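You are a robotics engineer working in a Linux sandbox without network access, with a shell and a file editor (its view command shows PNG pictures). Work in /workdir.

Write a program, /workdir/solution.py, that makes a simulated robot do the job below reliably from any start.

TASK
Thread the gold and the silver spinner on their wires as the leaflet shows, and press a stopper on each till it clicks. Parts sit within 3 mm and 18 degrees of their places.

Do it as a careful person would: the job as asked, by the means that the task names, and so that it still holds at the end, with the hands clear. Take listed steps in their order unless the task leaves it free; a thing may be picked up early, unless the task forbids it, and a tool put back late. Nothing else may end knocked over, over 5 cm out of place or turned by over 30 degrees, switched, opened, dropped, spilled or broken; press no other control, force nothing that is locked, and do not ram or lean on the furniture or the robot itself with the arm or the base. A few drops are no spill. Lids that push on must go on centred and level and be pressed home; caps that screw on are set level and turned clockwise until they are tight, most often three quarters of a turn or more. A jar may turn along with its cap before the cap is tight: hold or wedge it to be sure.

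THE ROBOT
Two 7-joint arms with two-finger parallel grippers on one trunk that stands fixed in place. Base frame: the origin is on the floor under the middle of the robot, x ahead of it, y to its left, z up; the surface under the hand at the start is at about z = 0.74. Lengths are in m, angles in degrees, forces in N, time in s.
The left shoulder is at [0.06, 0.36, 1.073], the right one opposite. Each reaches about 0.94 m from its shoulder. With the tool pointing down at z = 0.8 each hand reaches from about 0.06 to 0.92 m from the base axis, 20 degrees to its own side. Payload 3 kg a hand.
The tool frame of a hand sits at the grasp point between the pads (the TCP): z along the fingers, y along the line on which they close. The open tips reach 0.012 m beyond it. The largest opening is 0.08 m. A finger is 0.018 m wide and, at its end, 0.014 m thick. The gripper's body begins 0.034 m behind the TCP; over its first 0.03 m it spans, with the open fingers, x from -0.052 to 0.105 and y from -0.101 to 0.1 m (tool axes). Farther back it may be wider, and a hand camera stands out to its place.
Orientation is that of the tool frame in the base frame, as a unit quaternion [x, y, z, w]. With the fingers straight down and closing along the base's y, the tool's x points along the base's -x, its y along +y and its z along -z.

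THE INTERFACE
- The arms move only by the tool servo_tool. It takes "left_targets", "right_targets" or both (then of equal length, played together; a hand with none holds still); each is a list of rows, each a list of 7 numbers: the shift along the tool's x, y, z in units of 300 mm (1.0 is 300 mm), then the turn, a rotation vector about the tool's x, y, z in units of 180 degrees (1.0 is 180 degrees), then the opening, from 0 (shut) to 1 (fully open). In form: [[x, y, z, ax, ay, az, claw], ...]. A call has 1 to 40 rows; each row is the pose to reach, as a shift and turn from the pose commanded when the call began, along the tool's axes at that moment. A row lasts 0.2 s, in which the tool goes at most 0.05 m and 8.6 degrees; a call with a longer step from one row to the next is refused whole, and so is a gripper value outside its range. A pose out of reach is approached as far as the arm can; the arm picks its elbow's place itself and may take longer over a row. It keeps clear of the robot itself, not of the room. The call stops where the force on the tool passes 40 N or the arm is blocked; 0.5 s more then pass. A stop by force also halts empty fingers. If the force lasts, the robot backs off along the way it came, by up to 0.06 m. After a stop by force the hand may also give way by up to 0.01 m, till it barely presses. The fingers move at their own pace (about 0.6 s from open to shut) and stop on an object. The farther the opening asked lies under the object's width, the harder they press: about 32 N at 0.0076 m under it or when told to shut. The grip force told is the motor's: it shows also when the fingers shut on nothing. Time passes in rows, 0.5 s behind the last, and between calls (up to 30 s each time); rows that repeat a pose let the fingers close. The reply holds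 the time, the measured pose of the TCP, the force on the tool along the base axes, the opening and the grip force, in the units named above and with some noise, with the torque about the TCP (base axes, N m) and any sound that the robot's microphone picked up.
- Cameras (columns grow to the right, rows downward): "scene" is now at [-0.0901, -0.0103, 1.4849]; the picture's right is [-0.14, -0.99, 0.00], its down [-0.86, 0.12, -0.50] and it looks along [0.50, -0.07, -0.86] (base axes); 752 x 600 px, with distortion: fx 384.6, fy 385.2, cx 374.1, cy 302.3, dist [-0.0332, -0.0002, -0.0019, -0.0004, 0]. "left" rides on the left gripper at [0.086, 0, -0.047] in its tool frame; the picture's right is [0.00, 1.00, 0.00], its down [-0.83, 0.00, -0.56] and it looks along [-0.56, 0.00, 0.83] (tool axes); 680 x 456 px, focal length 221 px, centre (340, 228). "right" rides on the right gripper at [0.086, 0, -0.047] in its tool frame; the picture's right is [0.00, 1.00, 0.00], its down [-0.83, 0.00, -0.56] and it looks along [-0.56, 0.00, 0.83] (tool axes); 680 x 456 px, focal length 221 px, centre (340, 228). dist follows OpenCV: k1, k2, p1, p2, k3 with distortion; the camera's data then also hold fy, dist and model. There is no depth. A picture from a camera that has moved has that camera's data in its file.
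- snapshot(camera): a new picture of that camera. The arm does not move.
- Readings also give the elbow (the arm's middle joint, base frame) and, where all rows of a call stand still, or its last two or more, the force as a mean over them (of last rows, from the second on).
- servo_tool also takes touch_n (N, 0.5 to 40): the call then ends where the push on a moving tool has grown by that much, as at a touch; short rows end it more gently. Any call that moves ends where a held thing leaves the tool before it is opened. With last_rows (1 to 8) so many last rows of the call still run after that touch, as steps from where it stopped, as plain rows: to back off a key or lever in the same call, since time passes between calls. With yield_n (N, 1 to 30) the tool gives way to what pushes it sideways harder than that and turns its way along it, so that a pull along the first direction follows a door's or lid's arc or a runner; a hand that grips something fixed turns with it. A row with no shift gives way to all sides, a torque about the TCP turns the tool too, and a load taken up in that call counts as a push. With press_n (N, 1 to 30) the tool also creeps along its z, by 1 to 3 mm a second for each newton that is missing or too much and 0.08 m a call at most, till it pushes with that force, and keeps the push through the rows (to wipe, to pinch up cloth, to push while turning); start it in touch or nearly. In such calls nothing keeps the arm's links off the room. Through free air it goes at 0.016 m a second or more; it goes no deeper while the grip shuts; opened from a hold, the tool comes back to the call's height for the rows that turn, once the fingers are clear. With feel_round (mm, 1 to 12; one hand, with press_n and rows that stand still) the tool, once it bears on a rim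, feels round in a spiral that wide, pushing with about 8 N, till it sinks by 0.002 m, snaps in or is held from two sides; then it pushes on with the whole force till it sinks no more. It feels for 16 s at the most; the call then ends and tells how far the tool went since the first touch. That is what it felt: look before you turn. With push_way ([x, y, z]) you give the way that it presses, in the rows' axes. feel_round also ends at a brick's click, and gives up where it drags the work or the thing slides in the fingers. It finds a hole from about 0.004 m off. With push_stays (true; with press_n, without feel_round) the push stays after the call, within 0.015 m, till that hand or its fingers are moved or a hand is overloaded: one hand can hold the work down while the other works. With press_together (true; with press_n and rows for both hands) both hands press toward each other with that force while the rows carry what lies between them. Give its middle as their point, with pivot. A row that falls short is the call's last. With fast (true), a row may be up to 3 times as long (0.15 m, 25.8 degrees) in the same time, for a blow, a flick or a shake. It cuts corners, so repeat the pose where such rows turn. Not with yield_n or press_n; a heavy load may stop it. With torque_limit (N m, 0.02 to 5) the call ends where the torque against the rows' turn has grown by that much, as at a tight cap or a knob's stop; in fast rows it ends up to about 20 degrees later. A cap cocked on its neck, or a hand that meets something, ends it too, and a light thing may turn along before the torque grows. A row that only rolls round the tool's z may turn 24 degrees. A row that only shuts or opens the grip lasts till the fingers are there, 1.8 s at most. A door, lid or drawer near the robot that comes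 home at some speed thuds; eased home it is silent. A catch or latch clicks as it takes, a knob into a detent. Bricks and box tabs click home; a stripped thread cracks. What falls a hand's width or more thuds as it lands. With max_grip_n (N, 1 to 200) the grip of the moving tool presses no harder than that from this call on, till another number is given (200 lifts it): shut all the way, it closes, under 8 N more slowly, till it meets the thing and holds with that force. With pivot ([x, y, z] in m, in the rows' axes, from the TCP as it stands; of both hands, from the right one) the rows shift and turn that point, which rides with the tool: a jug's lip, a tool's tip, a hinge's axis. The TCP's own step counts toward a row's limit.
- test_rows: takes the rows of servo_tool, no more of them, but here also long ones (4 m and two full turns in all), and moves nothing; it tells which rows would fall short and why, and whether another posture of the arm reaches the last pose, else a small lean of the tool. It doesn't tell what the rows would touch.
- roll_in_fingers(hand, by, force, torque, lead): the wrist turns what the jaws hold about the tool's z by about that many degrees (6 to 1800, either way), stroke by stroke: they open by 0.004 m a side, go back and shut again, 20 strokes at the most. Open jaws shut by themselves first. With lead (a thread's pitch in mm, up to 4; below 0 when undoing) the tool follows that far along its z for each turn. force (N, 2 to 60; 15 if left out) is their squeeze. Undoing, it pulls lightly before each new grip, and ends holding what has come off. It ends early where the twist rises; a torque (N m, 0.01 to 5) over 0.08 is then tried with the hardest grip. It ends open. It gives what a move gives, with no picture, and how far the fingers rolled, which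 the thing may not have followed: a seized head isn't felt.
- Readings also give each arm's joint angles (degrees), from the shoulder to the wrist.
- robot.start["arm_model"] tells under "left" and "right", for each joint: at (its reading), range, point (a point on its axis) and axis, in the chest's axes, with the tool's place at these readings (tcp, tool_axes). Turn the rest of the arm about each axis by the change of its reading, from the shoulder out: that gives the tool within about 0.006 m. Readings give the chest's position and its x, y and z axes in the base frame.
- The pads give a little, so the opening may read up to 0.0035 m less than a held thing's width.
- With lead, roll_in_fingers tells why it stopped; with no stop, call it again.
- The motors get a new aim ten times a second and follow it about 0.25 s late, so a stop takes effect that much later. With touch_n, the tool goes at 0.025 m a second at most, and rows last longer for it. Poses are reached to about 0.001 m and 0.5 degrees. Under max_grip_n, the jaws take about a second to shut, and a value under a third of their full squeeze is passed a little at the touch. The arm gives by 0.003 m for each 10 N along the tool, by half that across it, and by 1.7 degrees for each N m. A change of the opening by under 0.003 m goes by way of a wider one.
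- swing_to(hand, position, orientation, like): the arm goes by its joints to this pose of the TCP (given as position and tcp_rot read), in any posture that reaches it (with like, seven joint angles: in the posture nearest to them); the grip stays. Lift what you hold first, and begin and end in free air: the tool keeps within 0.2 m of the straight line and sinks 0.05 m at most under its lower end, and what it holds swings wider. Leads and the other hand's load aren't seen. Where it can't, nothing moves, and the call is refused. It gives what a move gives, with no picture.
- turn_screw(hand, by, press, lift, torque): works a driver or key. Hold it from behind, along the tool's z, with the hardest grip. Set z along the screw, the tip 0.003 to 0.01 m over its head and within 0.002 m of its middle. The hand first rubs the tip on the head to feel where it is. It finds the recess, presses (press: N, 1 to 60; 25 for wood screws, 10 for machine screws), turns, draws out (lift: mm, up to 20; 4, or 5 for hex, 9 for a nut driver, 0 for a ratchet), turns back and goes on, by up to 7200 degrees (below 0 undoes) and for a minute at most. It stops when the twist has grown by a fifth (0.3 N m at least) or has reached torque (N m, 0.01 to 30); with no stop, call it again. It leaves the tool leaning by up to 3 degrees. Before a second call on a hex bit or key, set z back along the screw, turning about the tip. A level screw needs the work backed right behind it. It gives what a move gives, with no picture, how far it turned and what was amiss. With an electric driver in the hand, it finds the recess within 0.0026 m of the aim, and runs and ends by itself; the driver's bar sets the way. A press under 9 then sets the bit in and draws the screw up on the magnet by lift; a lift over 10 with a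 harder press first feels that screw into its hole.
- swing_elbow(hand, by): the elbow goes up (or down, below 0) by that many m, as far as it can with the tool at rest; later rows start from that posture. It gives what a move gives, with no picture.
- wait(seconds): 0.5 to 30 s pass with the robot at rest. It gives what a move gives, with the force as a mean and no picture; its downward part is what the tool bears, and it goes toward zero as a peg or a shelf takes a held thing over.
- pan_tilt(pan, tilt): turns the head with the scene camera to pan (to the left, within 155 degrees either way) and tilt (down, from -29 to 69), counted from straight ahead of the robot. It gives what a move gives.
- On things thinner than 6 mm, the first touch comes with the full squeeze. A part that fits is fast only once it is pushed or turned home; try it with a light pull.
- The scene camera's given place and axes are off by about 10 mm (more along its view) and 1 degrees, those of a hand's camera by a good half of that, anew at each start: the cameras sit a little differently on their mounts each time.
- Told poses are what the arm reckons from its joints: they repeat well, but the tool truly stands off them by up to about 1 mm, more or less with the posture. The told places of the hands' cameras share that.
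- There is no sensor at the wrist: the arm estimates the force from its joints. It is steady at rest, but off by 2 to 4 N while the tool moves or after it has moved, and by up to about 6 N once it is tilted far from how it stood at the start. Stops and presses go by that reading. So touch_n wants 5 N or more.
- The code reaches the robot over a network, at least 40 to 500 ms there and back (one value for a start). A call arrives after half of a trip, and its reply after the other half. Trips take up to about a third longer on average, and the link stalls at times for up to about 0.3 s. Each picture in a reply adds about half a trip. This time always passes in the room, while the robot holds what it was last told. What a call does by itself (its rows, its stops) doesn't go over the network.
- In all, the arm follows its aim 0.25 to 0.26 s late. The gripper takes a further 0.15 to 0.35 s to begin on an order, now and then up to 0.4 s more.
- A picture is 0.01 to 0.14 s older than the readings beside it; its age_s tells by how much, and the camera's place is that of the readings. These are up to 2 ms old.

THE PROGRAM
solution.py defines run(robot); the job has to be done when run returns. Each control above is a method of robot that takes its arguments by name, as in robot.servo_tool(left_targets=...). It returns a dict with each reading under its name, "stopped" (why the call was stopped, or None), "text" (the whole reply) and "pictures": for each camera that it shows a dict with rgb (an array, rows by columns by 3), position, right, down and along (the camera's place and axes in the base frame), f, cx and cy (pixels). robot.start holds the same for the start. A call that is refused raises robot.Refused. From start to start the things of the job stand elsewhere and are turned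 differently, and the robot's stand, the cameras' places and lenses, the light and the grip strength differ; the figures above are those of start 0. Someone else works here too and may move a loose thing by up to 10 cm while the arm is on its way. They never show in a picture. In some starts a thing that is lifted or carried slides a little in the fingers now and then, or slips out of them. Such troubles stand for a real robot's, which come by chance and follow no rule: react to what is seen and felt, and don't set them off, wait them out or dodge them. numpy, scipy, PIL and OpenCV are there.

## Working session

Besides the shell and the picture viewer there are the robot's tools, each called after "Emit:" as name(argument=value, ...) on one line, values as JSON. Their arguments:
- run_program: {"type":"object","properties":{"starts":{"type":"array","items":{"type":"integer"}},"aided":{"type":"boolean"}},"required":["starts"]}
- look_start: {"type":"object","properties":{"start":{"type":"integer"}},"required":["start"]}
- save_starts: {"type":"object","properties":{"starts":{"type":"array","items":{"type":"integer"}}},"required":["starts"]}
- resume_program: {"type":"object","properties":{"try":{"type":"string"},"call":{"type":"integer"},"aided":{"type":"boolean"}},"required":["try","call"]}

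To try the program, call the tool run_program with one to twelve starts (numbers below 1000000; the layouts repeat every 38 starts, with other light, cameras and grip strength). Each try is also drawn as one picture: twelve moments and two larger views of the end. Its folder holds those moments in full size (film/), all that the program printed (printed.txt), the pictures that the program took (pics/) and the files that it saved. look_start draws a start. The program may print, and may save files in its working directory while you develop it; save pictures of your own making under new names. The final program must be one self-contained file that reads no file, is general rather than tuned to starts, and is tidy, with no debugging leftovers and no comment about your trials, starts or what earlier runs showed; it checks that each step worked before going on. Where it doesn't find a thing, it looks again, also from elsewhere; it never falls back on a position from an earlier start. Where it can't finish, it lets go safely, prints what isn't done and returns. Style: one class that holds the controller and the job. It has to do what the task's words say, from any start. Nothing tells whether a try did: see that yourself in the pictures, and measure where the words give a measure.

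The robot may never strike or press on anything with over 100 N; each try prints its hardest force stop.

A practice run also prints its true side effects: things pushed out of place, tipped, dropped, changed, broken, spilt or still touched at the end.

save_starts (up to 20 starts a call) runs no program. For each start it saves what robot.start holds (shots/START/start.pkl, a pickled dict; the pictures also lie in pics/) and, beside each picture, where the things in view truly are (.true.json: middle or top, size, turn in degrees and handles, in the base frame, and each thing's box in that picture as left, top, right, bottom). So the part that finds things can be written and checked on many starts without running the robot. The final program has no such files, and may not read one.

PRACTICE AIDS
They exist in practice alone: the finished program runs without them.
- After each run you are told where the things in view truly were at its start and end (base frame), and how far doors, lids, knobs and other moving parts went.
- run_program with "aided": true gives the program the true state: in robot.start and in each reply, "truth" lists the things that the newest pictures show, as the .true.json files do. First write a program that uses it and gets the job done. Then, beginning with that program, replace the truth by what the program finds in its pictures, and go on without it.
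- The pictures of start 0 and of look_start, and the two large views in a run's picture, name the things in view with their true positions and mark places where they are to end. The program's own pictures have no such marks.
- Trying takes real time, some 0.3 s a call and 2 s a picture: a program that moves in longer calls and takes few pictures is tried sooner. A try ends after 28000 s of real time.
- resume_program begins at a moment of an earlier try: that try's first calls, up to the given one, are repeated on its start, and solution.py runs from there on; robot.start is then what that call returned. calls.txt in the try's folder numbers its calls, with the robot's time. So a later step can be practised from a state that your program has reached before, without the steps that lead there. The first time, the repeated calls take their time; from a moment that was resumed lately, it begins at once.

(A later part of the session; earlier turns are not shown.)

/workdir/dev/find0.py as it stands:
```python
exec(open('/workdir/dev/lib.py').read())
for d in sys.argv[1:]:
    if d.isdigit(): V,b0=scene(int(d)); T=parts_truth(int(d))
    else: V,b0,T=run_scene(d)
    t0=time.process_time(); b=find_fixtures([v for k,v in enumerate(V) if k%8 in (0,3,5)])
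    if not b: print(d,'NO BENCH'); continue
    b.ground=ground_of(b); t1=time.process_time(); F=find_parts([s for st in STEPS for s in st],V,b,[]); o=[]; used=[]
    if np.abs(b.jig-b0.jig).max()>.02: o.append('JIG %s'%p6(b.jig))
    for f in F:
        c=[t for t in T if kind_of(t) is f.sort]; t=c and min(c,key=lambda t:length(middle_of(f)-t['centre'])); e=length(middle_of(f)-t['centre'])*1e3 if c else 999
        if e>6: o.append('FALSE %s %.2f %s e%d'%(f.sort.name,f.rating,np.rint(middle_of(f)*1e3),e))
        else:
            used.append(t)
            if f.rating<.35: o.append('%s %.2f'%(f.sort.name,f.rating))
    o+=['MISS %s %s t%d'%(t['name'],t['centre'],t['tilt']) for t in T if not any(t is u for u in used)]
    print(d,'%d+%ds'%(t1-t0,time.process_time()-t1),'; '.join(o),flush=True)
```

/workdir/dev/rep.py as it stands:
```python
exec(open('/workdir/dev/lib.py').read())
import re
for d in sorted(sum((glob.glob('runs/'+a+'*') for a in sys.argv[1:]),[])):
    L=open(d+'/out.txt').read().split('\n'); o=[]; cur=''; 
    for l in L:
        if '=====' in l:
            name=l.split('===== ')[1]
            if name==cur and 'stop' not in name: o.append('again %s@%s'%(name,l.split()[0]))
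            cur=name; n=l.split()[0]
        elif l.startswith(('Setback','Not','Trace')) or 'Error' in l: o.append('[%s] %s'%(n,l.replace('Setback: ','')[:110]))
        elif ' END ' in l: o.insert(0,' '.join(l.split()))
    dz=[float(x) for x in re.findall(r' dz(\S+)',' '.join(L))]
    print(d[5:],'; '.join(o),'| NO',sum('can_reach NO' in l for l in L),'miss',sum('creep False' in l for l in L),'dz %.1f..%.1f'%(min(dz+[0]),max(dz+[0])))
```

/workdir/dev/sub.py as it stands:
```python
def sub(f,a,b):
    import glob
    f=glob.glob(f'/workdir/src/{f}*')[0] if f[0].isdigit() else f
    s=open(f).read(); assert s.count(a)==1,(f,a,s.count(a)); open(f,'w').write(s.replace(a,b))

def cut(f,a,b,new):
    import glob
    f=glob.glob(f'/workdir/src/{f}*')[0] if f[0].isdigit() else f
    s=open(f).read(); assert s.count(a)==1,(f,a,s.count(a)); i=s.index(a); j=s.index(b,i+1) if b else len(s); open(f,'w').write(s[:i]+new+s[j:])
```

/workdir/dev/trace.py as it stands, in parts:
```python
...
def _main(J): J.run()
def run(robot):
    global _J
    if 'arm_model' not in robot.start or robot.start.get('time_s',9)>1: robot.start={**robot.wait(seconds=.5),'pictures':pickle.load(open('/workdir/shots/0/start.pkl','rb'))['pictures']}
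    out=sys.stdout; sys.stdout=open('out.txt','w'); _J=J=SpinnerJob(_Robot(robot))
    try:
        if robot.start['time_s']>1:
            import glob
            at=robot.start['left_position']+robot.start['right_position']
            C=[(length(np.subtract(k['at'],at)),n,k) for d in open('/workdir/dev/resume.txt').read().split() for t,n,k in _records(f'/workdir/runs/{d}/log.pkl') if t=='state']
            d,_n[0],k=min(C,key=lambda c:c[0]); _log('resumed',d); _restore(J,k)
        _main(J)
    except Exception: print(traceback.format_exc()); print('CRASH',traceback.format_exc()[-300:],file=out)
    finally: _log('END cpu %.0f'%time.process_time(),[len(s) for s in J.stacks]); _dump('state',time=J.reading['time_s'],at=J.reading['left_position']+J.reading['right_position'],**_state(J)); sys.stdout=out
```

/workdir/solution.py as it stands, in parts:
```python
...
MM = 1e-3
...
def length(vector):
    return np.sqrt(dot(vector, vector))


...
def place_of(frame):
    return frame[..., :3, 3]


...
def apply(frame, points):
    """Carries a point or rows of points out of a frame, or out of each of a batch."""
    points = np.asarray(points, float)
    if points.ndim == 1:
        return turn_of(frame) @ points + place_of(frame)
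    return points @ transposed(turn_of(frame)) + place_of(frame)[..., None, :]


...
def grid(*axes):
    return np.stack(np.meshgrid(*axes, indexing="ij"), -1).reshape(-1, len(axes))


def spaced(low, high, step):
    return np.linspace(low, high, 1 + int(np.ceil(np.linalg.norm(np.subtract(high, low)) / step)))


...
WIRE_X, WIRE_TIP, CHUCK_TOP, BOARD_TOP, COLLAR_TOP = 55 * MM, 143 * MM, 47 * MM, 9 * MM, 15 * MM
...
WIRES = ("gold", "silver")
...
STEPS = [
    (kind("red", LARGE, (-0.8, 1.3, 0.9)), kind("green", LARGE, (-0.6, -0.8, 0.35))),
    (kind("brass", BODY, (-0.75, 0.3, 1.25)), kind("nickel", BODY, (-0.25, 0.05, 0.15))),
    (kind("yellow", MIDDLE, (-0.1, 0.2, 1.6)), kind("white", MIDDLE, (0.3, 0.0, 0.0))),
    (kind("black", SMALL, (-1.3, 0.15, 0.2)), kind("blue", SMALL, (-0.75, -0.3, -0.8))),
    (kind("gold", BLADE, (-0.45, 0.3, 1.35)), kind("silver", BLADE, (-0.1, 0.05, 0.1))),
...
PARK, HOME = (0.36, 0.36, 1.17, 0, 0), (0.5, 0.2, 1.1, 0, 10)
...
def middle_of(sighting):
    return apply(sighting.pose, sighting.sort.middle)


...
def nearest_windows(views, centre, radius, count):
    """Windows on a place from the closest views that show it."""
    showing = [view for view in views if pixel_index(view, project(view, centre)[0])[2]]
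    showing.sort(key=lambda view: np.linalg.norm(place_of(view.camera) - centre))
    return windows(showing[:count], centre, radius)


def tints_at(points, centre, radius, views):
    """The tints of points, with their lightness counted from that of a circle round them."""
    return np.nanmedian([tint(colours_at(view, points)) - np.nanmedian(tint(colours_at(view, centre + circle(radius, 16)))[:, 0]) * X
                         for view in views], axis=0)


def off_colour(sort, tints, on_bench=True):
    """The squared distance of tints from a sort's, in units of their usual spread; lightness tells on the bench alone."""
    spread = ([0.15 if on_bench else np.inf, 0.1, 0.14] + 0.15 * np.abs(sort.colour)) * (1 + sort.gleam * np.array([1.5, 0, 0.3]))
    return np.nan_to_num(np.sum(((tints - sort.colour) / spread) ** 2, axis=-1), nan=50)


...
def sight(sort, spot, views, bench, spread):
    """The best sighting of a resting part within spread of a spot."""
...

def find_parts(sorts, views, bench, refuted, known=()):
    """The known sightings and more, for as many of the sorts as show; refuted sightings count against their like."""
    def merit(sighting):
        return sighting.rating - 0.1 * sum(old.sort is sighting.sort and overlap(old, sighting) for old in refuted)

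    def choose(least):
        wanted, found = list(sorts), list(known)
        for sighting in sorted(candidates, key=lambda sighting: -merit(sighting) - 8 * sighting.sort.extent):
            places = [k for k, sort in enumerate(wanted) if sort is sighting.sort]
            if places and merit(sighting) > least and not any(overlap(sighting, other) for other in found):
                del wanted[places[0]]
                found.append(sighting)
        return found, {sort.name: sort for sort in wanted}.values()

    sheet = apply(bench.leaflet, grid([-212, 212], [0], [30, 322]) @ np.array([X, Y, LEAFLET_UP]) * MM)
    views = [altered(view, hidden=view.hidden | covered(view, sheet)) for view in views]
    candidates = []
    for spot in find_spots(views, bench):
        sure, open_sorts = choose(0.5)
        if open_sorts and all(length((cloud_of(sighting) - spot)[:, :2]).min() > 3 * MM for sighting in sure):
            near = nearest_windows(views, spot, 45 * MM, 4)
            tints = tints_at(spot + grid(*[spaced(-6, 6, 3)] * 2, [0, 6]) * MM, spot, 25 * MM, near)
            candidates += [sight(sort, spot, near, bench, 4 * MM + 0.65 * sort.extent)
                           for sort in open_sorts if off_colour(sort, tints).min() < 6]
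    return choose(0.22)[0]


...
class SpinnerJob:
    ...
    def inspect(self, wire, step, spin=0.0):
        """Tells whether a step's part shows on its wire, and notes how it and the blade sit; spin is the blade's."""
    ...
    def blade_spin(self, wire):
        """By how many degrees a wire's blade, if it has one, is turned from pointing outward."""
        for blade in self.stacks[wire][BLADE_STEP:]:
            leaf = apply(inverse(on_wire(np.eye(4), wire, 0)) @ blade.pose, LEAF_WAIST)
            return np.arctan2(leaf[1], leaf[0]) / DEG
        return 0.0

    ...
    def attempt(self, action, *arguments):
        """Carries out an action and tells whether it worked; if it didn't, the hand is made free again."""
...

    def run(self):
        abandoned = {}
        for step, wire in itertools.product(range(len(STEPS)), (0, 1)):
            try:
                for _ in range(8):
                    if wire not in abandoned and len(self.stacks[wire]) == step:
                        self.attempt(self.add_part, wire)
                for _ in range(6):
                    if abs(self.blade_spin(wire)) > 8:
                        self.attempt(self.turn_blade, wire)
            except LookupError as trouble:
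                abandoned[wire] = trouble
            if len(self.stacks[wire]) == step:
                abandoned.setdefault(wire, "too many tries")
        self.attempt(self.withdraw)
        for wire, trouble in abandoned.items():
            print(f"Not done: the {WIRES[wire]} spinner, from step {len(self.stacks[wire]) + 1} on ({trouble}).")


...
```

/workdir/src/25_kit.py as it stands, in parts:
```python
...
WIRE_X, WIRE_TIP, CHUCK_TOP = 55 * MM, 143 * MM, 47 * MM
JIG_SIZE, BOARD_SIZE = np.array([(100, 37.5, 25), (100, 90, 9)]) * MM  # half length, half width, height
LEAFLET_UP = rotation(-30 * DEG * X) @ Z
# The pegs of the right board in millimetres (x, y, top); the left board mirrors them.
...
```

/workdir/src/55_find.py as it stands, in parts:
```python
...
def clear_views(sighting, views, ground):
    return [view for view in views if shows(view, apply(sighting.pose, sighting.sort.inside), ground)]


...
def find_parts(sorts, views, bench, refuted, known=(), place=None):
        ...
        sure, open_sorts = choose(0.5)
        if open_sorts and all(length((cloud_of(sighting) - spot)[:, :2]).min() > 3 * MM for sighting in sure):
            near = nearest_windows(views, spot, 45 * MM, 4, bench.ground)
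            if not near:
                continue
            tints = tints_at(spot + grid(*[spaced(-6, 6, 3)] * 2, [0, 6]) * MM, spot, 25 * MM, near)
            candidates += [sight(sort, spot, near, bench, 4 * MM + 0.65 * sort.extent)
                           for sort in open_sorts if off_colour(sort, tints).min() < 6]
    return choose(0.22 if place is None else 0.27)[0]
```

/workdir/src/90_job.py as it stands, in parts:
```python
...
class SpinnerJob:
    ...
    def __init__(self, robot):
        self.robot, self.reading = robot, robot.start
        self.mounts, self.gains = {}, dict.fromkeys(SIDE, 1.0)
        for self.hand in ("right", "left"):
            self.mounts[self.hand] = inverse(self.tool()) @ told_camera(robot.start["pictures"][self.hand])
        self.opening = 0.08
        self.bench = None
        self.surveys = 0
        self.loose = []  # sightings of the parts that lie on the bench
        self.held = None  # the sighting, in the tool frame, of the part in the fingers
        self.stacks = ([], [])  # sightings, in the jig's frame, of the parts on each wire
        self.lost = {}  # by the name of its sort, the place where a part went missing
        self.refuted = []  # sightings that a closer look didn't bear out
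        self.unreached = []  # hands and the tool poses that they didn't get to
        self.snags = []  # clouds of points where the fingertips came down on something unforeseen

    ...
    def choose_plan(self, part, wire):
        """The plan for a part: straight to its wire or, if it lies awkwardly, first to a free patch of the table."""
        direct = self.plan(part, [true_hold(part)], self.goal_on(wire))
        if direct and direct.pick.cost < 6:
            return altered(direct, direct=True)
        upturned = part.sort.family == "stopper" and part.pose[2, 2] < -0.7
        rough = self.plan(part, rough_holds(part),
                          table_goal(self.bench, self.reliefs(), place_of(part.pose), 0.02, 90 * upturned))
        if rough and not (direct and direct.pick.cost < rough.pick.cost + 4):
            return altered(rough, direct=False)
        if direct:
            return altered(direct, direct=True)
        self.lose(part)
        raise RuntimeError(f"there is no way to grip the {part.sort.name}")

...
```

View /workdir/dev/m.png

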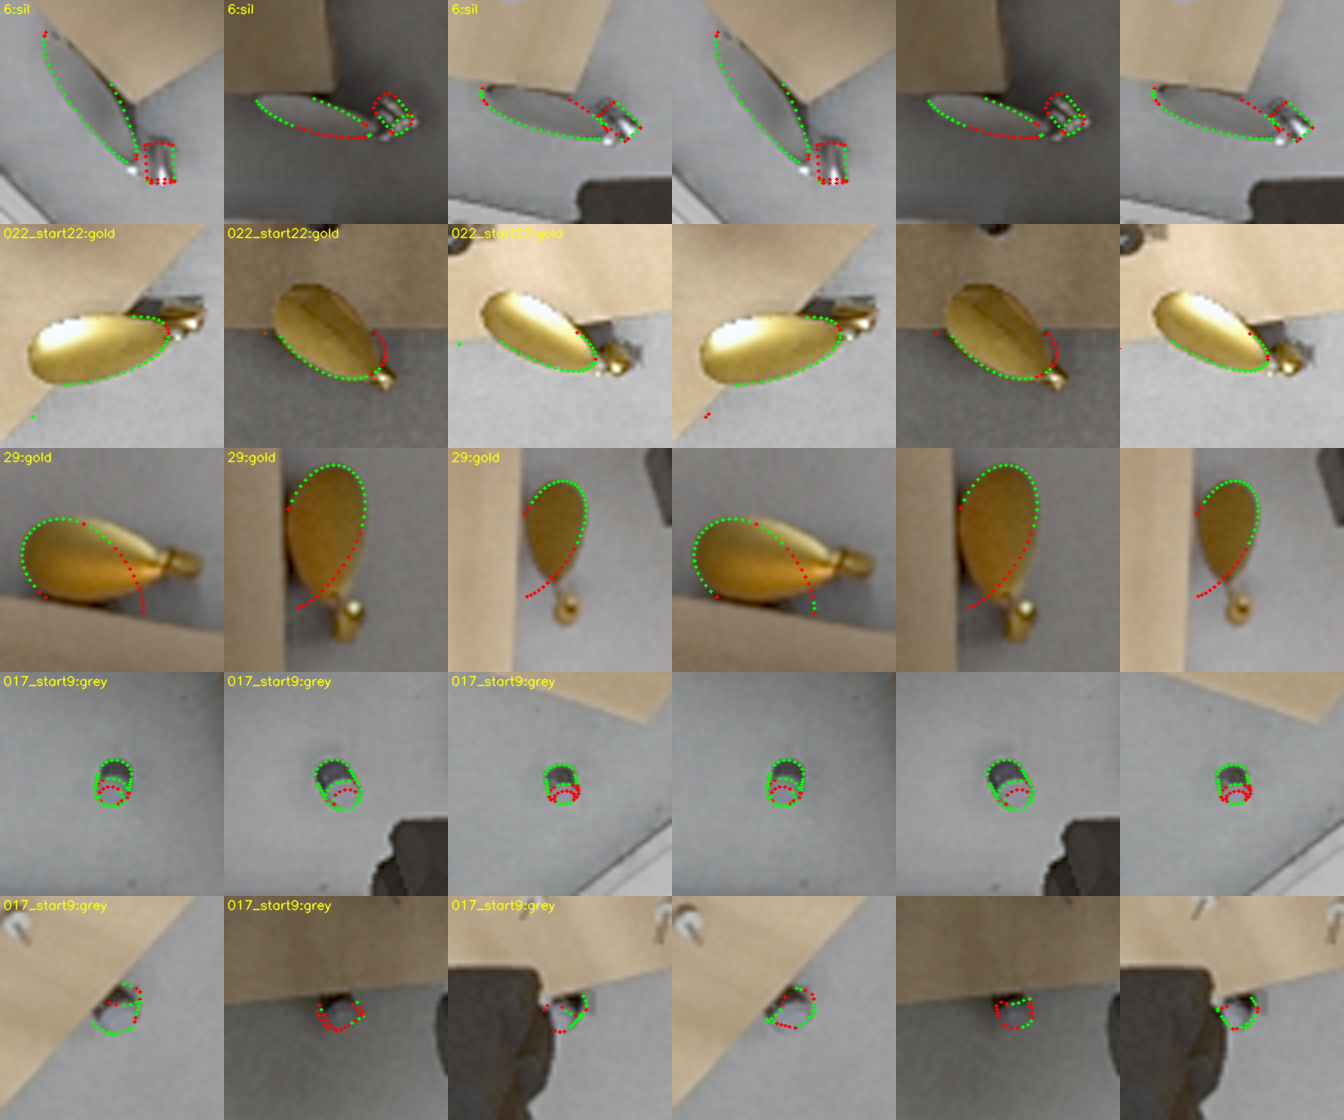

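```bash
cd /workdir && export OMP_NUM_THREADS=1; cat > /tmp/e.py <<'E'
import sys; sys.path.insert(0,'/workdir/dev')
from sub import *
cut('55','            near = nearest_windows(views, spot','    return choose(0.22 if','''            candidates += sightings_at(spot, open_sorts, views, bench)
''')
sub('55','''def find_parts(''','''def sightings_at(spot, sorts, views, bench):
    """What may lie at a spot: sightings of the sorts whose colour is there, if in plain view and off the wires."""
    near = nearest_windows(views, spot, 45 * MM, 4, bench.ground)
    wires = apply(bench.jig, [-WIRE_X * X, WIRE_X * X])
    if len(near) > 1:
        tints = tints_at(spot + grid(*[spaced(-6, 6, 3)] * 2, [0, 6]) * MM, spot, 25 * MM, near)
        for sort in sorts:
            if off_colour(sort, tints).min() < 6:
                seen = sight(sort, spot, near, bench, 4 * MM + 0.65 * sort.extent)
                if clear_views(seen, near, bench.ground)[1:] and length((wires - middle_of(seen))[:, :2]).min() > 11 * MM:
                    yield seen


def find_parts(''')
sub('25','''JIG_SIZE, BOARD_SIZE = np.array([(100, 37.5, 25), (100, 90, 9)]) * MM  # half length, half width, height
''','')
sub('90','''        self.snags = []  # clouds''','''        self.abandoned = {}  # by wire, why work on it was given up
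        self.snags = []  # clouds''')
cut('90','    def run(self)','def run(robot)','''    def do_step(self, step, wire):
        """Gets a step's part onto a wire, and has that wire's blade point outward afterward."""
        try:
            for _ in range(10):
                if wire not in self.abandoned and len(self.stacks[wire]) == step:
                    self.attempt(self.add_part, wire)
        except LookupError as trouble:
            self.abandoned[wire] = trouble
        if len(self.stacks[wire]) == step:
            self.abandoned.setdefault(wire, "too many tries went wrong")
        for _ in range(6):
            if abs(self.blade_spin(wire)) > 8:
                self.attempt(self.turn_blade, wire)

    def review(self, wire):
        """Looks at a finished spinner once more, and reopens its last step if the stopper isn't there."""
        if len(self.stacks[wire]) == len(STEPS) and not self.inspect(wire, len(STEPS) - 1, self.blade_spin(wire)):
            self.lost[self.stacks[wire].pop().sort.name] = place_of(self.bench.jig)

    def report(self):
        for wire, name in enumerate(WIRES):
            if wire in self.abandoned:
                missing = ", ".join(sorts[wire].name for sorts in STEPS[len(self.stacks[wire]):])
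                print(f"Not done: the {name} spinner lacks its {missing}, because {self.abandoned[wire]}.")
            if abs(self.blade_spin(wire)) > 18:
                print(f"Not done: the {name} blade doesn't point outward.")

    def run(self):
        for step, wire in itertools.product(range(len(STEPS)), (0, 1)):
            self.do_step(step, wire)
        for wire in (1, 0):
            self.attempt(self.review, wire)
            self.do_step(len(STEPS) - 1, wire)
        if not self.attempt(self.withdraw):
            self.attempt(self.withdraw, HOME)
        self.report()


''')
E
python /tmp/e.py; cat src/*.py dev/trace.py > solution.py; python -m pyflakes solution.py 2>&1 | head -5; echo 6 022_start4 017_start9 018_start37 | tr ' ' '\n' | xargs -P2 -n1 python dev/find0.py
```

```text
python3.13: No module named pyflakes
022_start4 7+40s grey stopper 0.25
6 6+73s silver blade 0.35
017_start9 4+81s 
018_start37 4+69s silver blade 0.33; nickel body 0.32
```

Emit:
run_program(starts=[3,4,6,11,13,15,16,20,24,26,27,28], aided=true)

```text
start 3: the program ran to its end; ended at 1689 s after 1037 calls; force stops 0; side effects: none; picture: runs/023_start3/film.png
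truly, at the start (base frame, m): spinner jig middle [0.704, -0.129, 0.811], turned 4.0 degrees; red bead middle [0.82, 0.29, 0.747], turned 162.0 degrees; brass spinner body middle [0.841, -0.108, 0.753], turned -109.0 degrees; yellow bead middle [0.782, -0.036, 0.746], turned 37.0 degrees; black bead middle [0.776, 0.062, 0.76], turned 87.0 degrees; gold spinner blade middle [0.869, 0.035, 0.747], turned 114.0 degrees; orange bead middle [0.71, 0.126, 0.76], turned 87.0 degrees; green bead middle [0.636, -0.28, 0.747], turned -7.0 degrees; nickel spinner body middle [0.688, -0.199, 0.746], turned -154.0 degrees; white bead middle [0.658, -0.376, 0.755], turned 5.0 degrees; blue bead middle [0.804, -0.284, 0.76], turned -97.0 degrees; silver spinner blade middle [0.694, -0.43, 0.75], turned -61.0 degrees; pink bead middle [0.727, -0.335, 0.76], turned -97.0 degrees; wire stopper middle [0.875, 0.137, 0.746], turned -150.0 degrees; wire stopper middle [0.86, -0.194, 0.746], turned -71.0 degrees; silver spinner board middle [0.752, -0.338, 0.769], turned -97.0 degrees
truly, at the end (base frame, m): spinner jig middle [0.704, -0.129, 0.811], turned 4.0 degrees; red bead middle [0.649, -0.133, 0.794], turned 166.0 degrees; brass spinner body middle [0.649, -0.133, 0.815], turned -109.0 degrees; yellow bead middle [0.649, -0.133, 0.834], turned 26.0 degrees; black bead middle [0.648, -0.133, 0.845], turned 67.0 degrees; gold spinner blade middle [0.638, -0.134, 0.84], turned -176.0 degrees; orange bead middle [0.649, -0.134, 0.867], turned 81.0 degrees; green bead middle [0.758, -0.126, 0.794], turned -8.0 degrees; nickel spinner body middle [0.688, -0.199, 0.746], turned -154.0 degrees; white bead middle [0.658, -0.376, 0.755], turned 5.0 degrees; blue bead middle [0.804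, -0.284, 0.76], turned -97.0 degrees; silver spinner blade middle [0.694, -0.43, 0.75], turned -61.0 degrees; pink bead middle [0.727, -0.335, 0.76], turned -97.0 degrees; wire stopper middle [0.875, 0.137, 0.746], turned -150.0 degrees; wire stopper middle [0.649, -0.133, 0.881], turned -70.0 degrees

start 4: the program ran to its end; ended at 1158 s after 820 calls; force stops 0; side effects: none; picture: runs/023_start4/film.png
truly, at the start (base frame, m): spinner jig middle [0.676, -0.148, 0.811], turned -145.0 degrees; red bead middle [0.738, 0.19, 0.756], turned 68.0 degrees; brass spinner body middle [0.616, -0.031, 0.753], turned -52.0 degrees; yellow bead middle [0.811, 0.142, 0.755], turned 136.0 degrees; black bead middle [0.78, 0.053, 0.76], turned 90.0 degrees; gold spinner blade middle [0.652, 0.142, 0.748], turned 40.0 degrees; orange bead middle [0.71, 0.114, 0.76], turned 90.0 degrees; green bead middle [0.833, -0.536, 0.747], turned -23.0 degrees; nickel spinner body middle [0.843, -0.421, 0.753], turned -140.0 degrees; white bead middle [0.706, -0.528, 0.746], turned -21.0 degrees; blue bead middle [0.77, -0.325, 0.76], turned -88.0 degrees; silver spinner blade middle [0.845, -0.463, 0.744], turned -87.0 degrees; pink bead middle [0.702, -0.386, 0.76], turned -88.0 degrees; wire stopper middle [0.843, 0.194, 0.746], turned 89.0 degrees; wire stopper middle [0.862, -0.338, 0.746], turned 101.0 degrees; gold spinner board middle [0.735, 0.113, 0.769], turned -90.0 degrees
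truly, at the end (base frame, m): spinner jig middle [0.676, -0.148, 0.811], turned -145.0 degrees; red bead middle [0.721, -0.116, 0.794], turned 56.0 degrees; brass spinner body middle [0.722, -0.116, 0.815], turned -46.0 degrees; yellow bead middle [0.722, -0.117, 0.834], turned 140.0 degrees; black bead middle [0.721, -0.117, 0.845], turned 112.0 degrees; gold spinner blade middle [0.73, -0.11, 0.84], turned 38.0 degrees; orange bead middle [0.722, -0.117, 0.867], turned 97.0 degrees; green bead middle [0.631, -0.18, 0.794], turned -31.0 degrees; nickel spinner body middle [0.632, -0.179, 0.815], turned -150.0 degrees; white bead middle [0.632, -0.179, 0.834], turned -25.0 degrees; blue bead middle [0.631, -0.18, 0.845], turned -93.0 degrees; silver spinner blade middle [0.622, -0.186, 0.84], turned -146.0 degrees; pink bead middle [0.631, -0.179, 0.867], turned -96.0 degrees; wire stopper middle [0.631, -0.179, 0.881], turned -177.0 degrees; wire stopper middle [0.721, -0.116, 0.881], turned 109.0 degrees

start 6: the program ran to its end; ended at 1434 s after 794 calls; force stops 0; side effects: none; picture: runs/023_start6/film.png
truly, at the start (base frame, m): spinner jig middle [0.622, 0.011, 0.811], turned 103.0 degrees; red bead middle [0.723, 0.113, 0.747], turned 178.0 degrees; brass spinner body middle [0.574, 0.345, 0.753], turned 11.0 degrees; yellow bead middle [0.722, 0.397, 0.746], turned 119.0 degrees; black bead middle [0.734, 0.183, 0.76], turned 90.0 degrees; gold spinner blade middle [0.825, 0.328, 0.744], turned -174.0 degrees; orange bead middle [0.665, 0.244, 0.76], turned 90.0 degrees; green bead middle [0.664, -0.325, 0.756], turned -147.0 degrees; nickel spinner body middle [0.578, -0.331, 0.753], turned -58.0 degrees; white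 bead middle [0.766, -0.102, 0.746], turned 119.0 degrees; blue bead middle [0.744, -0.196, 0.76], turned -89.0 degrees; silver spinner blade middle [0.797, -0.155, 0.746], turned -65.0 degrees; pink bead middle [0.675, -0.257, 0.76], turned -89.0 degrees; wire stopper middle [0.561, 0.213, 0.746], turned 97.0 degrees; wire stopper middle [0.8, -0.261, 0.746], turned 90.0 degrees; gold spinner board middle [0.69, 0.243, 0.769], turned -90.0 degrees
truly, at the end (base frame, m): spinner jig middle [0.622, 0.011, 0.811], turned 103.0 degrees; red bead middle [0.634, -0.043, 0.794], turned 155.0 degrees; brass spinner body middle [0.634, -0.043, 0.815], turned 18.0 degrees; yellow bead middle [0.634, -0.042, 0.834], turned 123.0 degrees; black bead middle [0.635, -0.042, 0.845], turned 95.0 degrees; gold spinner blade middle [0.637, -0.054, 0.84], turned -73.0 degrees; orange bead middle [0.634, -0.043, 0.867], turned 82.0 degrees; green bead middle [0.609, 0.065, 0.794], turned -140.0 degrees; nickel spinner body middle [0.611, 0.064, 0.815], turned -67.0 degrees; white bead middle [0.61, 0.065, 0.834], turned 113.0 degrees; blue bead middle [0.61, 0.064, 0.845], turned -84.0 degrees; silver spinner blade middle [0.608, 0.075, 0.84], turned 101.0 degrees; pink bead middle [0.61, 0.065, 0.867], turned -83.0 degrees; wire stopper middle [0.634, -0.043, 0.881], turned -157.0 degrees; wire stopper middle [0.61, 0.064, 0.881], turned 89.0 degrees

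start 11: the program ran to its end; ended at 1072 s after 792 calls; force stops 0; side effects: none; picture: runs/023_start11/film.png
truly, at the start (base frame, m): spinner jig middle [0.595, -0.065, 0.811], turned -164.0 degrees; red bead middle [0.528, 0.077, 0.747], turned -160.0 degrees; brass spinner body middle [0.613, 0.239, 0.762], turned -149.0 degrees; yellow bead middle [0.621, 0.034, 0.746], turned 59.0 degrees; black bead middle [0.705, 0.075, 0.76], turned 83.0 degrees; gold spinner blade middle [0.818, -0.013, 0.744], turned -124.0 degrees; orange bead middle [0.642, 0.143, 0.76], turned 83.0 degrees; green bead middle [0.763, -0.29, 0.756], turned 143.0 degrees; nickel spinner body middle [0.796, -0.124, 0.753], turned 23.0 degrees; white bead middle [0.619, -0.345, 0.755], turned 0.0 degrees; blue bead middle [0.733, -0.283, 0.76], turned -90.0 degrees; silver spinner blade middle [0.563, -0.255, 0.744], turned 106.0 degrees; pink bead middle [0.663, -0.343, 0.76], turned -90.0 degrees; wire stopper middle [0.824, 0.202, 0.746], turned 41.0 degrees; wire stopper middle [0.576, -0.36, 0.746], turned -159.0 degrees; gold spinner board middle [0.667, 0.14, 0.769], turned -97.0 degrees
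truly, at the end (base frame, m): spinner jig middle [0.595, -0.065, 0.811], turned -163.0 degrees; red bead middle [0.649, -0.049, 0.794], turned -138.0 degrees; brass spinner body middle [0.648, -0.049, 0.815], turned -153.0 degrees; yellow bead middle [0.648, -0.049, 0.834], turned 62.0 degrees; black bead middle [0.647, -0.049, 0.845], turned 88.0 degrees; gold spinner blade middle [0.659, -0.046, 0.84], turned 17.0 degrees; orange bead middle [0.648, -0.049, 0.867], turned 84.0 degrees; green bead middle [0.542, -0.081, 0.794], turned 138.0 degrees; nickel spinner body middle [0.543, -0.08, 0.815], turned 21.0 degrees; white bead middle [0.543, -0.08, 0.834], turned -2.0 degrees; silver spinner blade middle [0.532, -0.084, 0.84], turned -163.0 degrees; wire stopper middle [0.648, -0.049, 0.881], turned 43.0 degrees; wire stopper middle [0.543, -0.08, 0.881], turned -154.0 degrees

start 13: the program ran to its end; ended at 1081 s after 781 calls; force stops 0; side effects: none; picture: runs/023_start13/film.png
truly, at the start (base frame, m): spinner jig middle [0.52, 0.056, 0.811], turned -115.0 degrees; red bead middle [0.757, 0.132, 0.747], turned -118.0 degrees; brass spinner body middle [0.551, 0.194, 0.753], turned 121.0 degrees; yellow bead middle [0.763, 0.05, 0.746], turned 104.0 degrees; black bead middle [0.668, 0.227, 0.76], turned 83.0 degrees; gold spinner blade middle [0.63, 0.398, 0.748], turned -126.0 degrees; orange bead middle [0.606, 0.295, 0.76], turned 83.0 degrees; green bead middle [0.578, -0.326, 0.747], turned 106.0 degrees; nickel spinner body middle [0.564, -0.26, 0.762], turned 41.0 degrees; white bead middle [0.758, -0.321, 0.746], turned 51.0 degrees; blue bead middle [0.676, -0.13, 0.76], turned -92.0 degrees; silver spinner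 blade middle [0.768, -0.143, 0.744], turned -101.0 degrees; pink bead middle [0.604, -0.187, 0.76], turned -92.0 degrees; wire stopper middle [0.506, 0.201, 0.746], turned -180.0 degrees; wire stopper middle [0.742, 0.003, 0.746], turned -60.0 degrees; gold spinner board middle [0.631, 0.292, 0.769], turned -97.0 degrees
truly, at the end (base frame, m): spinner jig middle [0.52, 0.056, 0.811], turned -115.0 degrees; red bead middle [0.543, 0.106, 0.794], turned -115.0 degrees; brass spinner body middle [0.543, 0.106, 0.815], turned 116.0 degrees; yellow bead middle [0.542, 0.106, 0.834], turned 108.0 degrees; black bead middle [0.543, 0.105, 0.845], turned 80.0 degrees; gold spinner blade middle [0.548, 0.116, 0.84], turned 65.0 degrees; orange bead middle [0.543, 0.107, 0.867], turned 88.0 degrees; green bead middle [0.497, 0.006, 0.794], turned 114.0 degrees; nickel spinner body middle [0.497, 0.007, 0.815], turned 41.0 degrees; white bead middle [0.497, 0.007, 0.834], turned 57.0 degrees; blue bead middle [0.497, 0.007, 0.845], turned -87.0 degrees; silver spinner blade middle [0.492, -0.004, 0.84], turned -118.0 degrees; pink bead middle [0.497, 0.006, 0.867], turned -93.0 degrees; wire stopper middle [0.543, 0.106, 0.881], turned -174.0 degrees; wire stopper middle [0.497, 0.006, 0.881], turned -58.0 degrees

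start 15: the program ran to its end; ended at 1000 s after 699 calls; force stops 0; side effects: none; picture: runs/023_start15/film.png
truly, at the start (base frame, m): spinner jig middle [0.759, -0.142, 0.811], turned -26.0 degrees; red bead middle [0.676, 0.175, 0.756], turned -86.0 degrees; brass spinner body middle [0.697, -0.246, 0.753], turned -19.0 degrees; yellow bead middle [0.709, -0.02, 0.746], turned -31.0 degrees; black bead middle [0.783, 0.037, 0.76], turned 90.0 degrees; gold spinner blade middle [0.871, 0.109, 0.744], turned -123.0 degrees; orange bead middle [0.713, 0.097, 0.76], turned 90.0 degrees; green bead middle [0.878, -0.441, 0.747], turned 114.0 degrees; nickel spinner body middle [0.66, -0.484, 0.762], turned 152.0 degrees; white bead middle [0.627, -0.222, 0.746], turned 62.0 degrees; blue bead middle [0.783, -0.333, 0.76], turned -90.0 degrees; silver spinner blade middle [0.719, -0.312, 0.753], turned -159.0 degrees; pink bead middle [0.713, -0.393, 0.76], turned -90.0 degrees; wire stopper middle [0.76, -0.027, 0.746], turned -100.0 degrees; wire stopper middle [0.863, -0.519, 0.746], turned 58.0 degrees; silver spinner board middle [0.738, -0.393, 0.769], turned -90.0 degrees
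truly, at the end (base frame, m): spinner jig middle [0.759, -0.142, 0.811], turned -26.0 degrees; red bead middle [0.71, -0.117, 0.794], turned 92.0 degrees; brass spinner body middle [0.709, -0.118, 0.815], turned -20.0 degrees; yellow bead middle [0.71, -0.117, 0.834], turned -23.0 degrees; black bead middle [0.709, -0.118, 0.845], turned 107.0 degrees; gold spinner blade middle [0.871, 0.109, 0.744], turned -123.0 degrees; orange bead middle [0.713, 0.097, 0.76], turned 90.0 degrees; green bead middle [0.808, -0.166, 0.794], turned 41.0 degrees; nickel spinner body middle [0.809, -0.166, 0.815], turned 158.0 degrees; white bead middle [0.808, -0.167, 0.834], turned 84.0 degrees; blue bead middle [0.808, -0.165, 0.845], turned -77.0 degrees; silver spinner blade middle [0.818, -0.172, 0.84], turned -34.0 degrees; wire stopper middle [0.808, -0.166, 0.881], turned -107.0 degrees

start 16: the program ran to its end; ended at 2269 s after 1241 calls; force stops 0; side effects: none; picture: runs/023_start16/film.png
truly, at the start (base frame, m): spinner jig middle [0.588, -0.108, 0.811], turned -24.0 degrees; red bead middle [0.895, 0.142, 0.747], turned 124.0 degrees; brass spinner body middle [0.808, -0.041, 0.753], turned 70.0 degrees; yellow bead middle [0.715, 0.185, 0.755], turned -153.0 degrees; black bead middle [0.829, 0.074, 0.76], turned 89.0 degrees; gold spinner blade middle [0.827, 0.33, 0.744], turned -34.0 degrees; orange bead middle [0.76, 0.136, 0.76], turned 89.0 degrees; green bead middle [0.722, -0.18, 0.747], turned 108.0 degrees; nickel spinner body middle [0.707, -0.462, 0.746], turned 6.0 degrees; white bead middle [0.811, -0.33, 0.755], turned 127.0 degrees; blue bead middle [0.85, -0.296, 0.76], turned -96.0 degrees; silver spinner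 blade middle [0.788, -0.073, 0.744], turned -60.0 degrees; pink bead middle [0.774, -0.348, 0.76], turned -96.0 degrees; wire stopper middle [0.862, -0.194, 0.746], turned 31.0 degrees; wire stopper middle [0.762, -0.042, 0.746], turned -145.0 degrees; gold spinner board middle [0.785, 0.135, 0.769], turned -91.0 degrees
truly, at the end (base frame, m): spinner jig middle [0.588, -0.108, 0.811], turned -24.0 degrees; red bead middle [0.538, -0.085, 0.794], turned 127.0 degrees; brass spinner body middle [0.538, -0.085, 0.815], turned 40.0 degrees; yellow bead middle [0.537, -0.085, 0.834], turned -146.0 degrees; black bead middle [0.538, -0.086, 0.845], turned 85.0 degrees; gold spinner blade middle [0.527, -0.081, 0.84], turned 156.0 degrees; orange bead middle [0.538, -0.085, 0.867], turned 85.0 degrees; green bead middle [0.637, -0.131, 0.794], turned 115.0 degrees; nickel spinner body middle [0.638, -0.131, 0.815], turned -136.0 degrees; white bead middle [0.638, -0.131, 0.834], turned 120.0 degrees; blue bead middle [0.638, -0.131, 0.845], turned -102.0 degrees; silver spinner blade middle [0.648, -0.136, 0.84], turned -29.0 degrees; pink bead middle [0.638, -0.131, 0.867], turned -96.0 degrees; wire stopper middle [0.862, -0.194, 0.746], turned 31.0 degrees; wire stopper middle [0.538, -0.085, 0.881], turned -140.0 degrees

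start 20: the program ran to its end; ended at 1187 s after 859 calls; force stops 0; side effects: none; picture: runs/023_start20/film.png
truly, at the start (base frame, m): spinner jig middle [0.543, -0.133, 0.811], turned -142.0 degrees; red bead middle [0.729, 0.18, 0.756], turned -163.0 degrees; brass spinner body middle [0.75, 0.108, 0.753], turned -70.0 degrees; yellow bead middle [0.534, 0.09, 0.746], turned 123.0 degrees; black bead middle [0.703, 0.04, 0.76], turned 96.0 degrees; gold spinner blade middle [0.617, 0.251, 0.744], turned -7.0 degrees; orange bead middle [0.627, 0.092, 0.76], turned 96.0 degrees; green bead middle [0.673, -0.56, 0.747], turned 137.0 degrees; nickel spinner body middle [0.524, -0.313, 0.753], turned 23.0 degrees; white bead middle [0.524, -0.492, 0.746], turned 116.0 degrees; blue bead middle [0.702, -0.33, 0.76], turned -91.0 degrees; silver spinner blade middle [0.756, -0.115, 0.744], turned -107.0 degrees; pink bead middle [0.632, -0.39, 0.76], turned -91.0 degrees; wire stopper middle [0.658, 0.138, 0.755], turned -135.0 degrees; wire stopper middle [0.488, -0.383, 0.746], turned -95.0 degrees; gold spinner board middle [0.652, 0.094, 0.769], turned -84.0 degrees
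truly, at the end (base frame, m): spinner jig middle [0.542, -0.133, 0.811], turned -142.0 degrees; brass spinner body middle [0.586, -0.1, 0.815], turned -69.0 degrees; yellow bead middle [0.586, -0.099, 0.834], turned 123.0 degrees; black bead middle [0.585, -0.1, 0.845], turned 92.0 degrees; gold spinner blade middle [0.595, -0.093, 0.84], turned 39.0 degrees; green bead middle [0.5, -0.167, 0.794], turned 134.0 degrees; nickel spinner body middle [0.498, -0.167, 0.815], turned 24.0 degrees; white bead middle [0.499, -0.167, 0.834], turned 123.0 degrees; blue bead middle [0.5, -0.167, 0.845], turned -90.0 degrees; silver spinner blade middle [0.49, -0.174, 0.84], turned -143.0 degrees; pink bead middle [0.499, -0.168, 0.867], turned -94.0 degrees; wire stopper middle [0.586, -0.1, 0.881], turned -133.0 degrees; wire stopper middle [0.499, -0.167, 0.881], turned 3.0 degrees

start 24: the program ran to its end; ended at 1186 s after 818 calls; force stops 0; side effects: none; picture: runs/023_start24/film.png
truly, at the start (base frame, m): spinner jig middle [0.675, -0.128, 0.811], turned 94.0 degrees; red bead middle [0.729, 0.227, 0.747], turned 75.0 degrees; brass spinner body middle [0.782, -0.271, 0.753], turned 117.0 degrees; yellow bead middle [0.799, -0.095, 0.746], turned 125.0 degrees; black bead middle [0.733, 0.037, 0.76], turned 90.0 degrees; gold spinner blade middle [0.57, 0.131, 0.744], turned -161.0 degrees; orange bead middle [0.663, 0.097, 0.76], turned 90.0 degrees; green bead middle [0.586, -0.171, 0.747], turned -171.0 degrees; nickel spinner body middle [0.57, -0.118, 0.753], turned -37.0 degrees; white bead middle [0.814, -0.459, 0.746], turned 170.0 degrees; blue bead middle [0.713, -0.346, 0.76], turned -93.0 degrees; silver spinner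 blade middle [0.803, -0.535, 0.744], turned -152.0 degrees; pink bead middle [0.641, -0.402, 0.76], turned -93.0 degrees; wire stopper middle [0.786, -0.127, 0.746], turned 129.0 degrees; wire stopper middle [0.766, -0.156, 0.746], turned 49.0 degrees; silver spinner board middle [0.666, -0.404, 0.769], turned -93.0 degrees
truly, at the end (base frame, m): spinner jig middle [0.699, -0.186, 0.811], turned 95.0 degrees; red bead middle [0.705, -0.241, 0.794], turned 118.0 degrees; brass spinner body middle [0.705, -0.24, 0.815], turned 123.0 degrees; gold spinner blade middle [0.706, -0.251, 0.84], turned -86.0 degrees; green bead middle [0.694, -0.131, 0.794], turned -167.0 degrees; nickel spinner body middle [0.694, -0.131, 0.815], turned -44.0 degrees; white bead middle [0.694, -0.13, 0.834], turned 165.0 degrees; blue bead middle [0.694, -0.131, 0.845], turned -106.0 degrees; silver spinner blade middle [0.693, -0.12, 0.84], turned 95.0 degrees; pink bead middle [0.695, -0.131, 0.867], turned -92.0 degrees; wire stopper middle [0.694, -0.131, 0.881], turned 131.0 degrees; wire stopper middle [0.705, -0.24, 0.881], turned 51.0 degrees

start 26: the program ran to its end; ended at 1023 s after 657 calls; force stops 0; side effects: none; picture: runs/023_start26/film.png
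truly, at the start (base frame, m): spinner jig middle [0.566, 0.033, 0.811], turned 14.0 degrees; red bead middle [0.819, 0.319, 0.747], turned 82.0 degrees; brass spinner body middle [0.578, 0.321, 0.753], turned -122.0 degrees; yellow bead middle [0.758, 0.261, 0.755], turned 165.0 degrees; black bead middle [0.744, 0.187, 0.76], turned 89.0 degrees; gold spinner blade middle [0.659, 0.414, 0.744], turned -157.0 degrees; orange bead middle [0.675, 0.248, 0.76], turned 89.0 degrees; green bead middle [0.69, -0.069, 0.747], turned -88.0 degrees; nickel spinner body middle [0.814, -0.189, 0.753], turned 55.0 degrees; white bead middle [0.827, -0.14, 0.746], turned 126.0 degrees; blue bead middle [0.705, -0.187, 0.76], turned -95.0 degrees; silver spinner blade middle [0.754, -0.011, 0.744], turned 85.0 degrees; pink bead middle [0.63, -0.24, 0.76], turned -95.0 degrees; wire stopper middle [0.554, 0.19, 0.746], turned -55.0 degrees; wire stopper middle [0.795, -0.222, 0.746], turned 34.0 degrees; gold spinner board middle [0.7, 0.248, 0.769], turned -91.0 degrees
truly, at the end (base frame, m): spinner jig middle [0.566, 0.033, 0.811], turned 14.0 degrees; red bead middle [0.513, 0.02, 0.794], turned 89.0 degrees; brass spinner body middle [0.513, 0.02, 0.815], turned -127.0 degrees; yellow bead middle [0.513, 0.02, 0.834], turned 160.0 degrees; black bead middle [0.513, 0.02, 0.845], turned 86.0 degrees; gold spinner blade middle [0.502, 0.017, 0.84], turned -167.0 degrees; orange bead middle [0.513, 0.02, 0.867], turned 85.0 degrees; green bead middle [0.619, 0.047, 0.794], turned -96.0 degrees; nickel spinner body middle [0.619, 0.046, 0.815], turned 56.0 degrees; white bead middle [0.619, 0.047, 0.834], turned 158.0 degrees; silver spinner blade middle [0.63, 0.05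, 0.84], turned 15.0 degrees; pink bead middle [0.62, 0.046, 0.867], turned -93.0 degrees; wire stopper middle [0.513, 0.02, 0.881], turned -58.0 degrees; wire stopper middle [0.62, 0.047, 0.881], turned 39.0 degrees

start 27: the program ran to its end; ended at 1008 s after 678 calls; force stops 0; side effects: none; picture: runs/023_start27/film.png
truly, at the start (base frame, m): spinner jig middle [0.596, 0.068, 0.811], turned -3.0 degrees; red bead middle [0.493, -0.005, 0.747], turned -84.0 degrees; brass spinner body middle [0.638, 0.383, 0.753], turned -87.0 degrees; yellow bead middle [0.554, 0.386, 0.746], turned 163.0 degrees; black bead middle [0.686, 0.186, 0.76], turned 86.0 degrees; gold spinner blade middle [0.511, 0.252, 0.744], turned 47.0 degrees; orange bead middle [0.621, 0.251, 0.76], turned 86.0 degrees; green bead middle [0.605, -0.376, 0.747], turned 103.0 degrees; nickel spinner body middle [0.591, -0.124, 0.753], turned 103.0 degrees; white bead middle [0.749, -0.362, 0.746], turned 102.0 degrees; blue bead middle [0.683, -0.183, 0.76], turned -90.0 degrees; silver spinner blade middle [0.494, -0.33, 0.744], turned 60.0 degrees; pink bead middle [0.613, -0.243, 0.76], turned -90.0 degrees; wire stopper middle [0.529, 0.317, 0.746], turned 119.0 degrees; wire stopper middle [0.582, -0.077, 0.746], turned 158.0 degrees; silver spinner board middle [0.638, -0.243, 0.769], turned -90.0 degrees
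truly, at the end (base frame, m): spinner jig middle [0.596, 0.068, 0.811], turned -3.0 degrees; red bead middle [0.541, 0.071, 0.794], turned -79.0 degrees; brass spinner body middle [0.542, 0.071, 0.815], turned -85.0 degrees; yellow bead middle [0.542, 0.072, 0.834], turned 169.0 degrees; black bead middle [0.542, 0.071, 0.845], turned 92.0 degrees; gold spinner blade middle [0.53, 0.072, 0.84], turned 177.0 degrees; orange bead middle [0.541, 0.071, 0.867], turned 85.0 degrees; green bead middle [0.652, 0.065, 0.794], turned 104.0 degrees; nickel spinner body middle [0.652, 0.066, 0.815], turned 126.0 degrees; white bead middle [0.651, 0.065, 0.834], turned 95.0 degrees; silver spinner blade middle [0.662, 0.064, 0.84], turned -6.0 degrees; wire stopper middle [0.651, 0.065, 0.881], turned 127.0 degrees; wire stopper middle [0.541, 0.071, 0.881], turned 164.0 degrees

start 28: the program ran to its end; ended at 961 s after 708 calls; force stops 0; side effects: none; picture: runs/023_start28/film.png
truly, at the start (base frame, m): spinner jig middle [0.748, -0.022, 0.811], turned -85.0 degrees; red bead middle [0.636, 0.034, 0.747], turned -148.0 degrees; brass spinner body middle [0.7, 0.208, 0.762], turned -121.0 degrees; yellow bead middle [0.518, -0.002, 0.746], turned 128.0 degrees; black bead middle [0.672, 0.16, 0.76], turned 92.0 degrees; gold spinner blade middle [0.484, 0.046, 0.744], turned 79.0 degrees; orange bead middle [0.6, 0.218, 0.76], turned 92.0 degrees; green bead middle [0.562, -0.354, 0.756], turned -105.0 degrees; nickel spinner body middle [0.56, 0.047, 0.753], turned 16.0 degrees; white bead middle [0.665, -0.125, 0.746], turned 62.0 degrees; blue bead middle [0.673, -0.215, 0.76], turned -86.0 degrees; silver spinner blade middle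 [0.646, -0.468, 0.744], turned 111.0 degrees; pink bead middle [0.607, -0.28, 0.76], turned -86.0 degrees; wire stopper middle [0.577, 0.264, 0.755], turned -130.0 degrees; wire stopper middle [0.674, -0.405, 0.746], turned 98.0 degrees; silver spinner board middle [0.632, -0.278, 0.769], turned -86.0 degrees
truly, at the end (base frame, m): spinner jig middle [0.748, -0.022, 0.811], turned -85.0 degrees; red bead middle [0.743, 0.033, 0.794], turned -147.0 degrees; brass spinner body middle [0.744, 0.033, 0.815], turned -127.0 degrees; yellow bead middle [0.742, 0.033, 0.834], turned 125.0 degrees; black bead middle [0.743, 0.034, 0.845], turned 87.0 degrees; gold spinner blade middle [0.743, 0.044, 0.84], turned 89.0 degrees; orange bead middle [0.743, 0.033, 0.867], turned 91.0 degrees; green bead middle [0.753, -0.077, 0.794], turned -109.0 degrees; nickel spinner body middle [0.752, -0.076, 0.815], turned 132.0 degrees; white bead middle [0.753, -0.077, 0.834], turned 56.0 degrees; blue bead middle [0.752, -0.076, 0.845], turned -92.0 degrees; silver spinner blade middle [0.753, -0.088, 0.84], turned -84.0 degrees; pink bead middle [0.752, -0.077, 0.867], turned -82.0 degrees; wire stopper middle [0.743, 0.033, 0.881], turned -132.0 degrees; wire stopper middle [0.752, -0.077, 0.881], turned 101.0 degrees
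```

```bash
cd /workdir; python dev/rep.py 023 | sed -E 's/again [a-z]+ [a-z]+@/@/g; s/there is no way to grip/NOWAY/g' | cut -c1-700
```

```text
023_start11 792 1072 END cpu 166 [7, 7]; [401] the gold blade is not in the fingers.; @443; @505 | NO 0 miss 4 dz -0.9..1.4
023_start13 781 1081 END cpu 221 [7, 7]; [426] the silver blade is not in the fingers.; @469; @527 | NO 0 miss 4 dz -1.4..3.0
023_start15 699 1000 END cpu 186 [4, 7]; [393] NOWAY the gold blade.; @398; [398] NOWAY the gold blade.; @411; [411] NOWAY the gold blade.; @424; [424] NOWAY the gold blade.; @437; [437] NOWAY the gold blade.; @450; [450] NOWAY the gold blade.; @463; [463] NOWAY the gold blade.; @476; [476] NOWAY the gold blade.; @489; [489] NOWAY the gold blade.; @502; [502] NOWAY the gold blade.; [642] NOWAY the grey stopper.; [643] Not done: the gold spinner lacks its gold blade, orange bead, grey stopper, because too many tries went wrong. | NO 2 miss 1 dz -1.3..2.3
023_start16 1241 2268 END cpu 356 [7, 6]; [625] the grey stopper isn't where it was seen.; [689] the grey stopper isn't where it was seen.; [702] the grey stopper isn't where it was seen.; [763] NOWAY the grey stopper.; [852] the grey stopper isn't where it was seen.; [916] the grey stopper isn't where it was seen.; [974] the grey stopper isn't where it was seen.; [1079] the grey stopper isn't where it was seen.; [1143] Not done: the silver spinner lacks its grey stopper, because the grey stopper isn't to be seen. | NO 1 miss 1 dz -1.6..1.6
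023_start20 859 1187 END cpu 258 [7, 7]; [432] the silver blade is not in the fingers.; @475; [475] the silver blade is not in the fingers.; @523; @579; [719] the grey stopper isn't where it was seen.; [784] the grey stopper isn't where it was seen. | NO 0 miss 5 dz -1.3..1.2
023_start24 818 1186 END cpu 196 [7, 7]; @431; [654] the grey stopper isn't where it was seen. | NO 0 miss 3 dz -1.3..2.0
023_start26 657 1023 END cpu 146 [7, 7] | NO 0 miss 2 dz -1.5..1.4
023_start27 678 1008 END cpu 183 [7, 7] | NO 0 miss 2 dz -1.7..1.3
023_start28 708 961 END cpu 187 [7, 7]; [0] the red bead isn't where it was seen.; @44 | NO 0 miss 2 dz -1.6..1.5
023_start3 1037 1689 END cpu 458 [7, 1]; [158] the nickel body isn't where it was seen.; @171; [171] the nickel body isn't where it was seen.; @266; @480; [480] the gold blade can't be brought over its wire.; @549; [549] the gold blade can't be brought over its wire.; @623; [623] the gold blade isn't where it was seen.; @629; [629] the gold blade can't be brought over its wire.; @711; [711] the gold blade can't be brought over its wire.; @785; [785] the gold blade can't be brought over its wire.; @858; [986] Not done: the silver spinner lacks its nickel body, white bead, blue bead, silver blade, pink bead, grey stopp | NO 1 miss 1 dz -1.2..1.7
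023_start4 820 1158 END cpu 184 [7, 7]; @437; @555 | NO 0 miss 3 dz -1.1..1.8
023_start6 794 1433 END cpu 172 [7, 7]; @501 | NO 2 miss 3 dz -1.8..2.3
```

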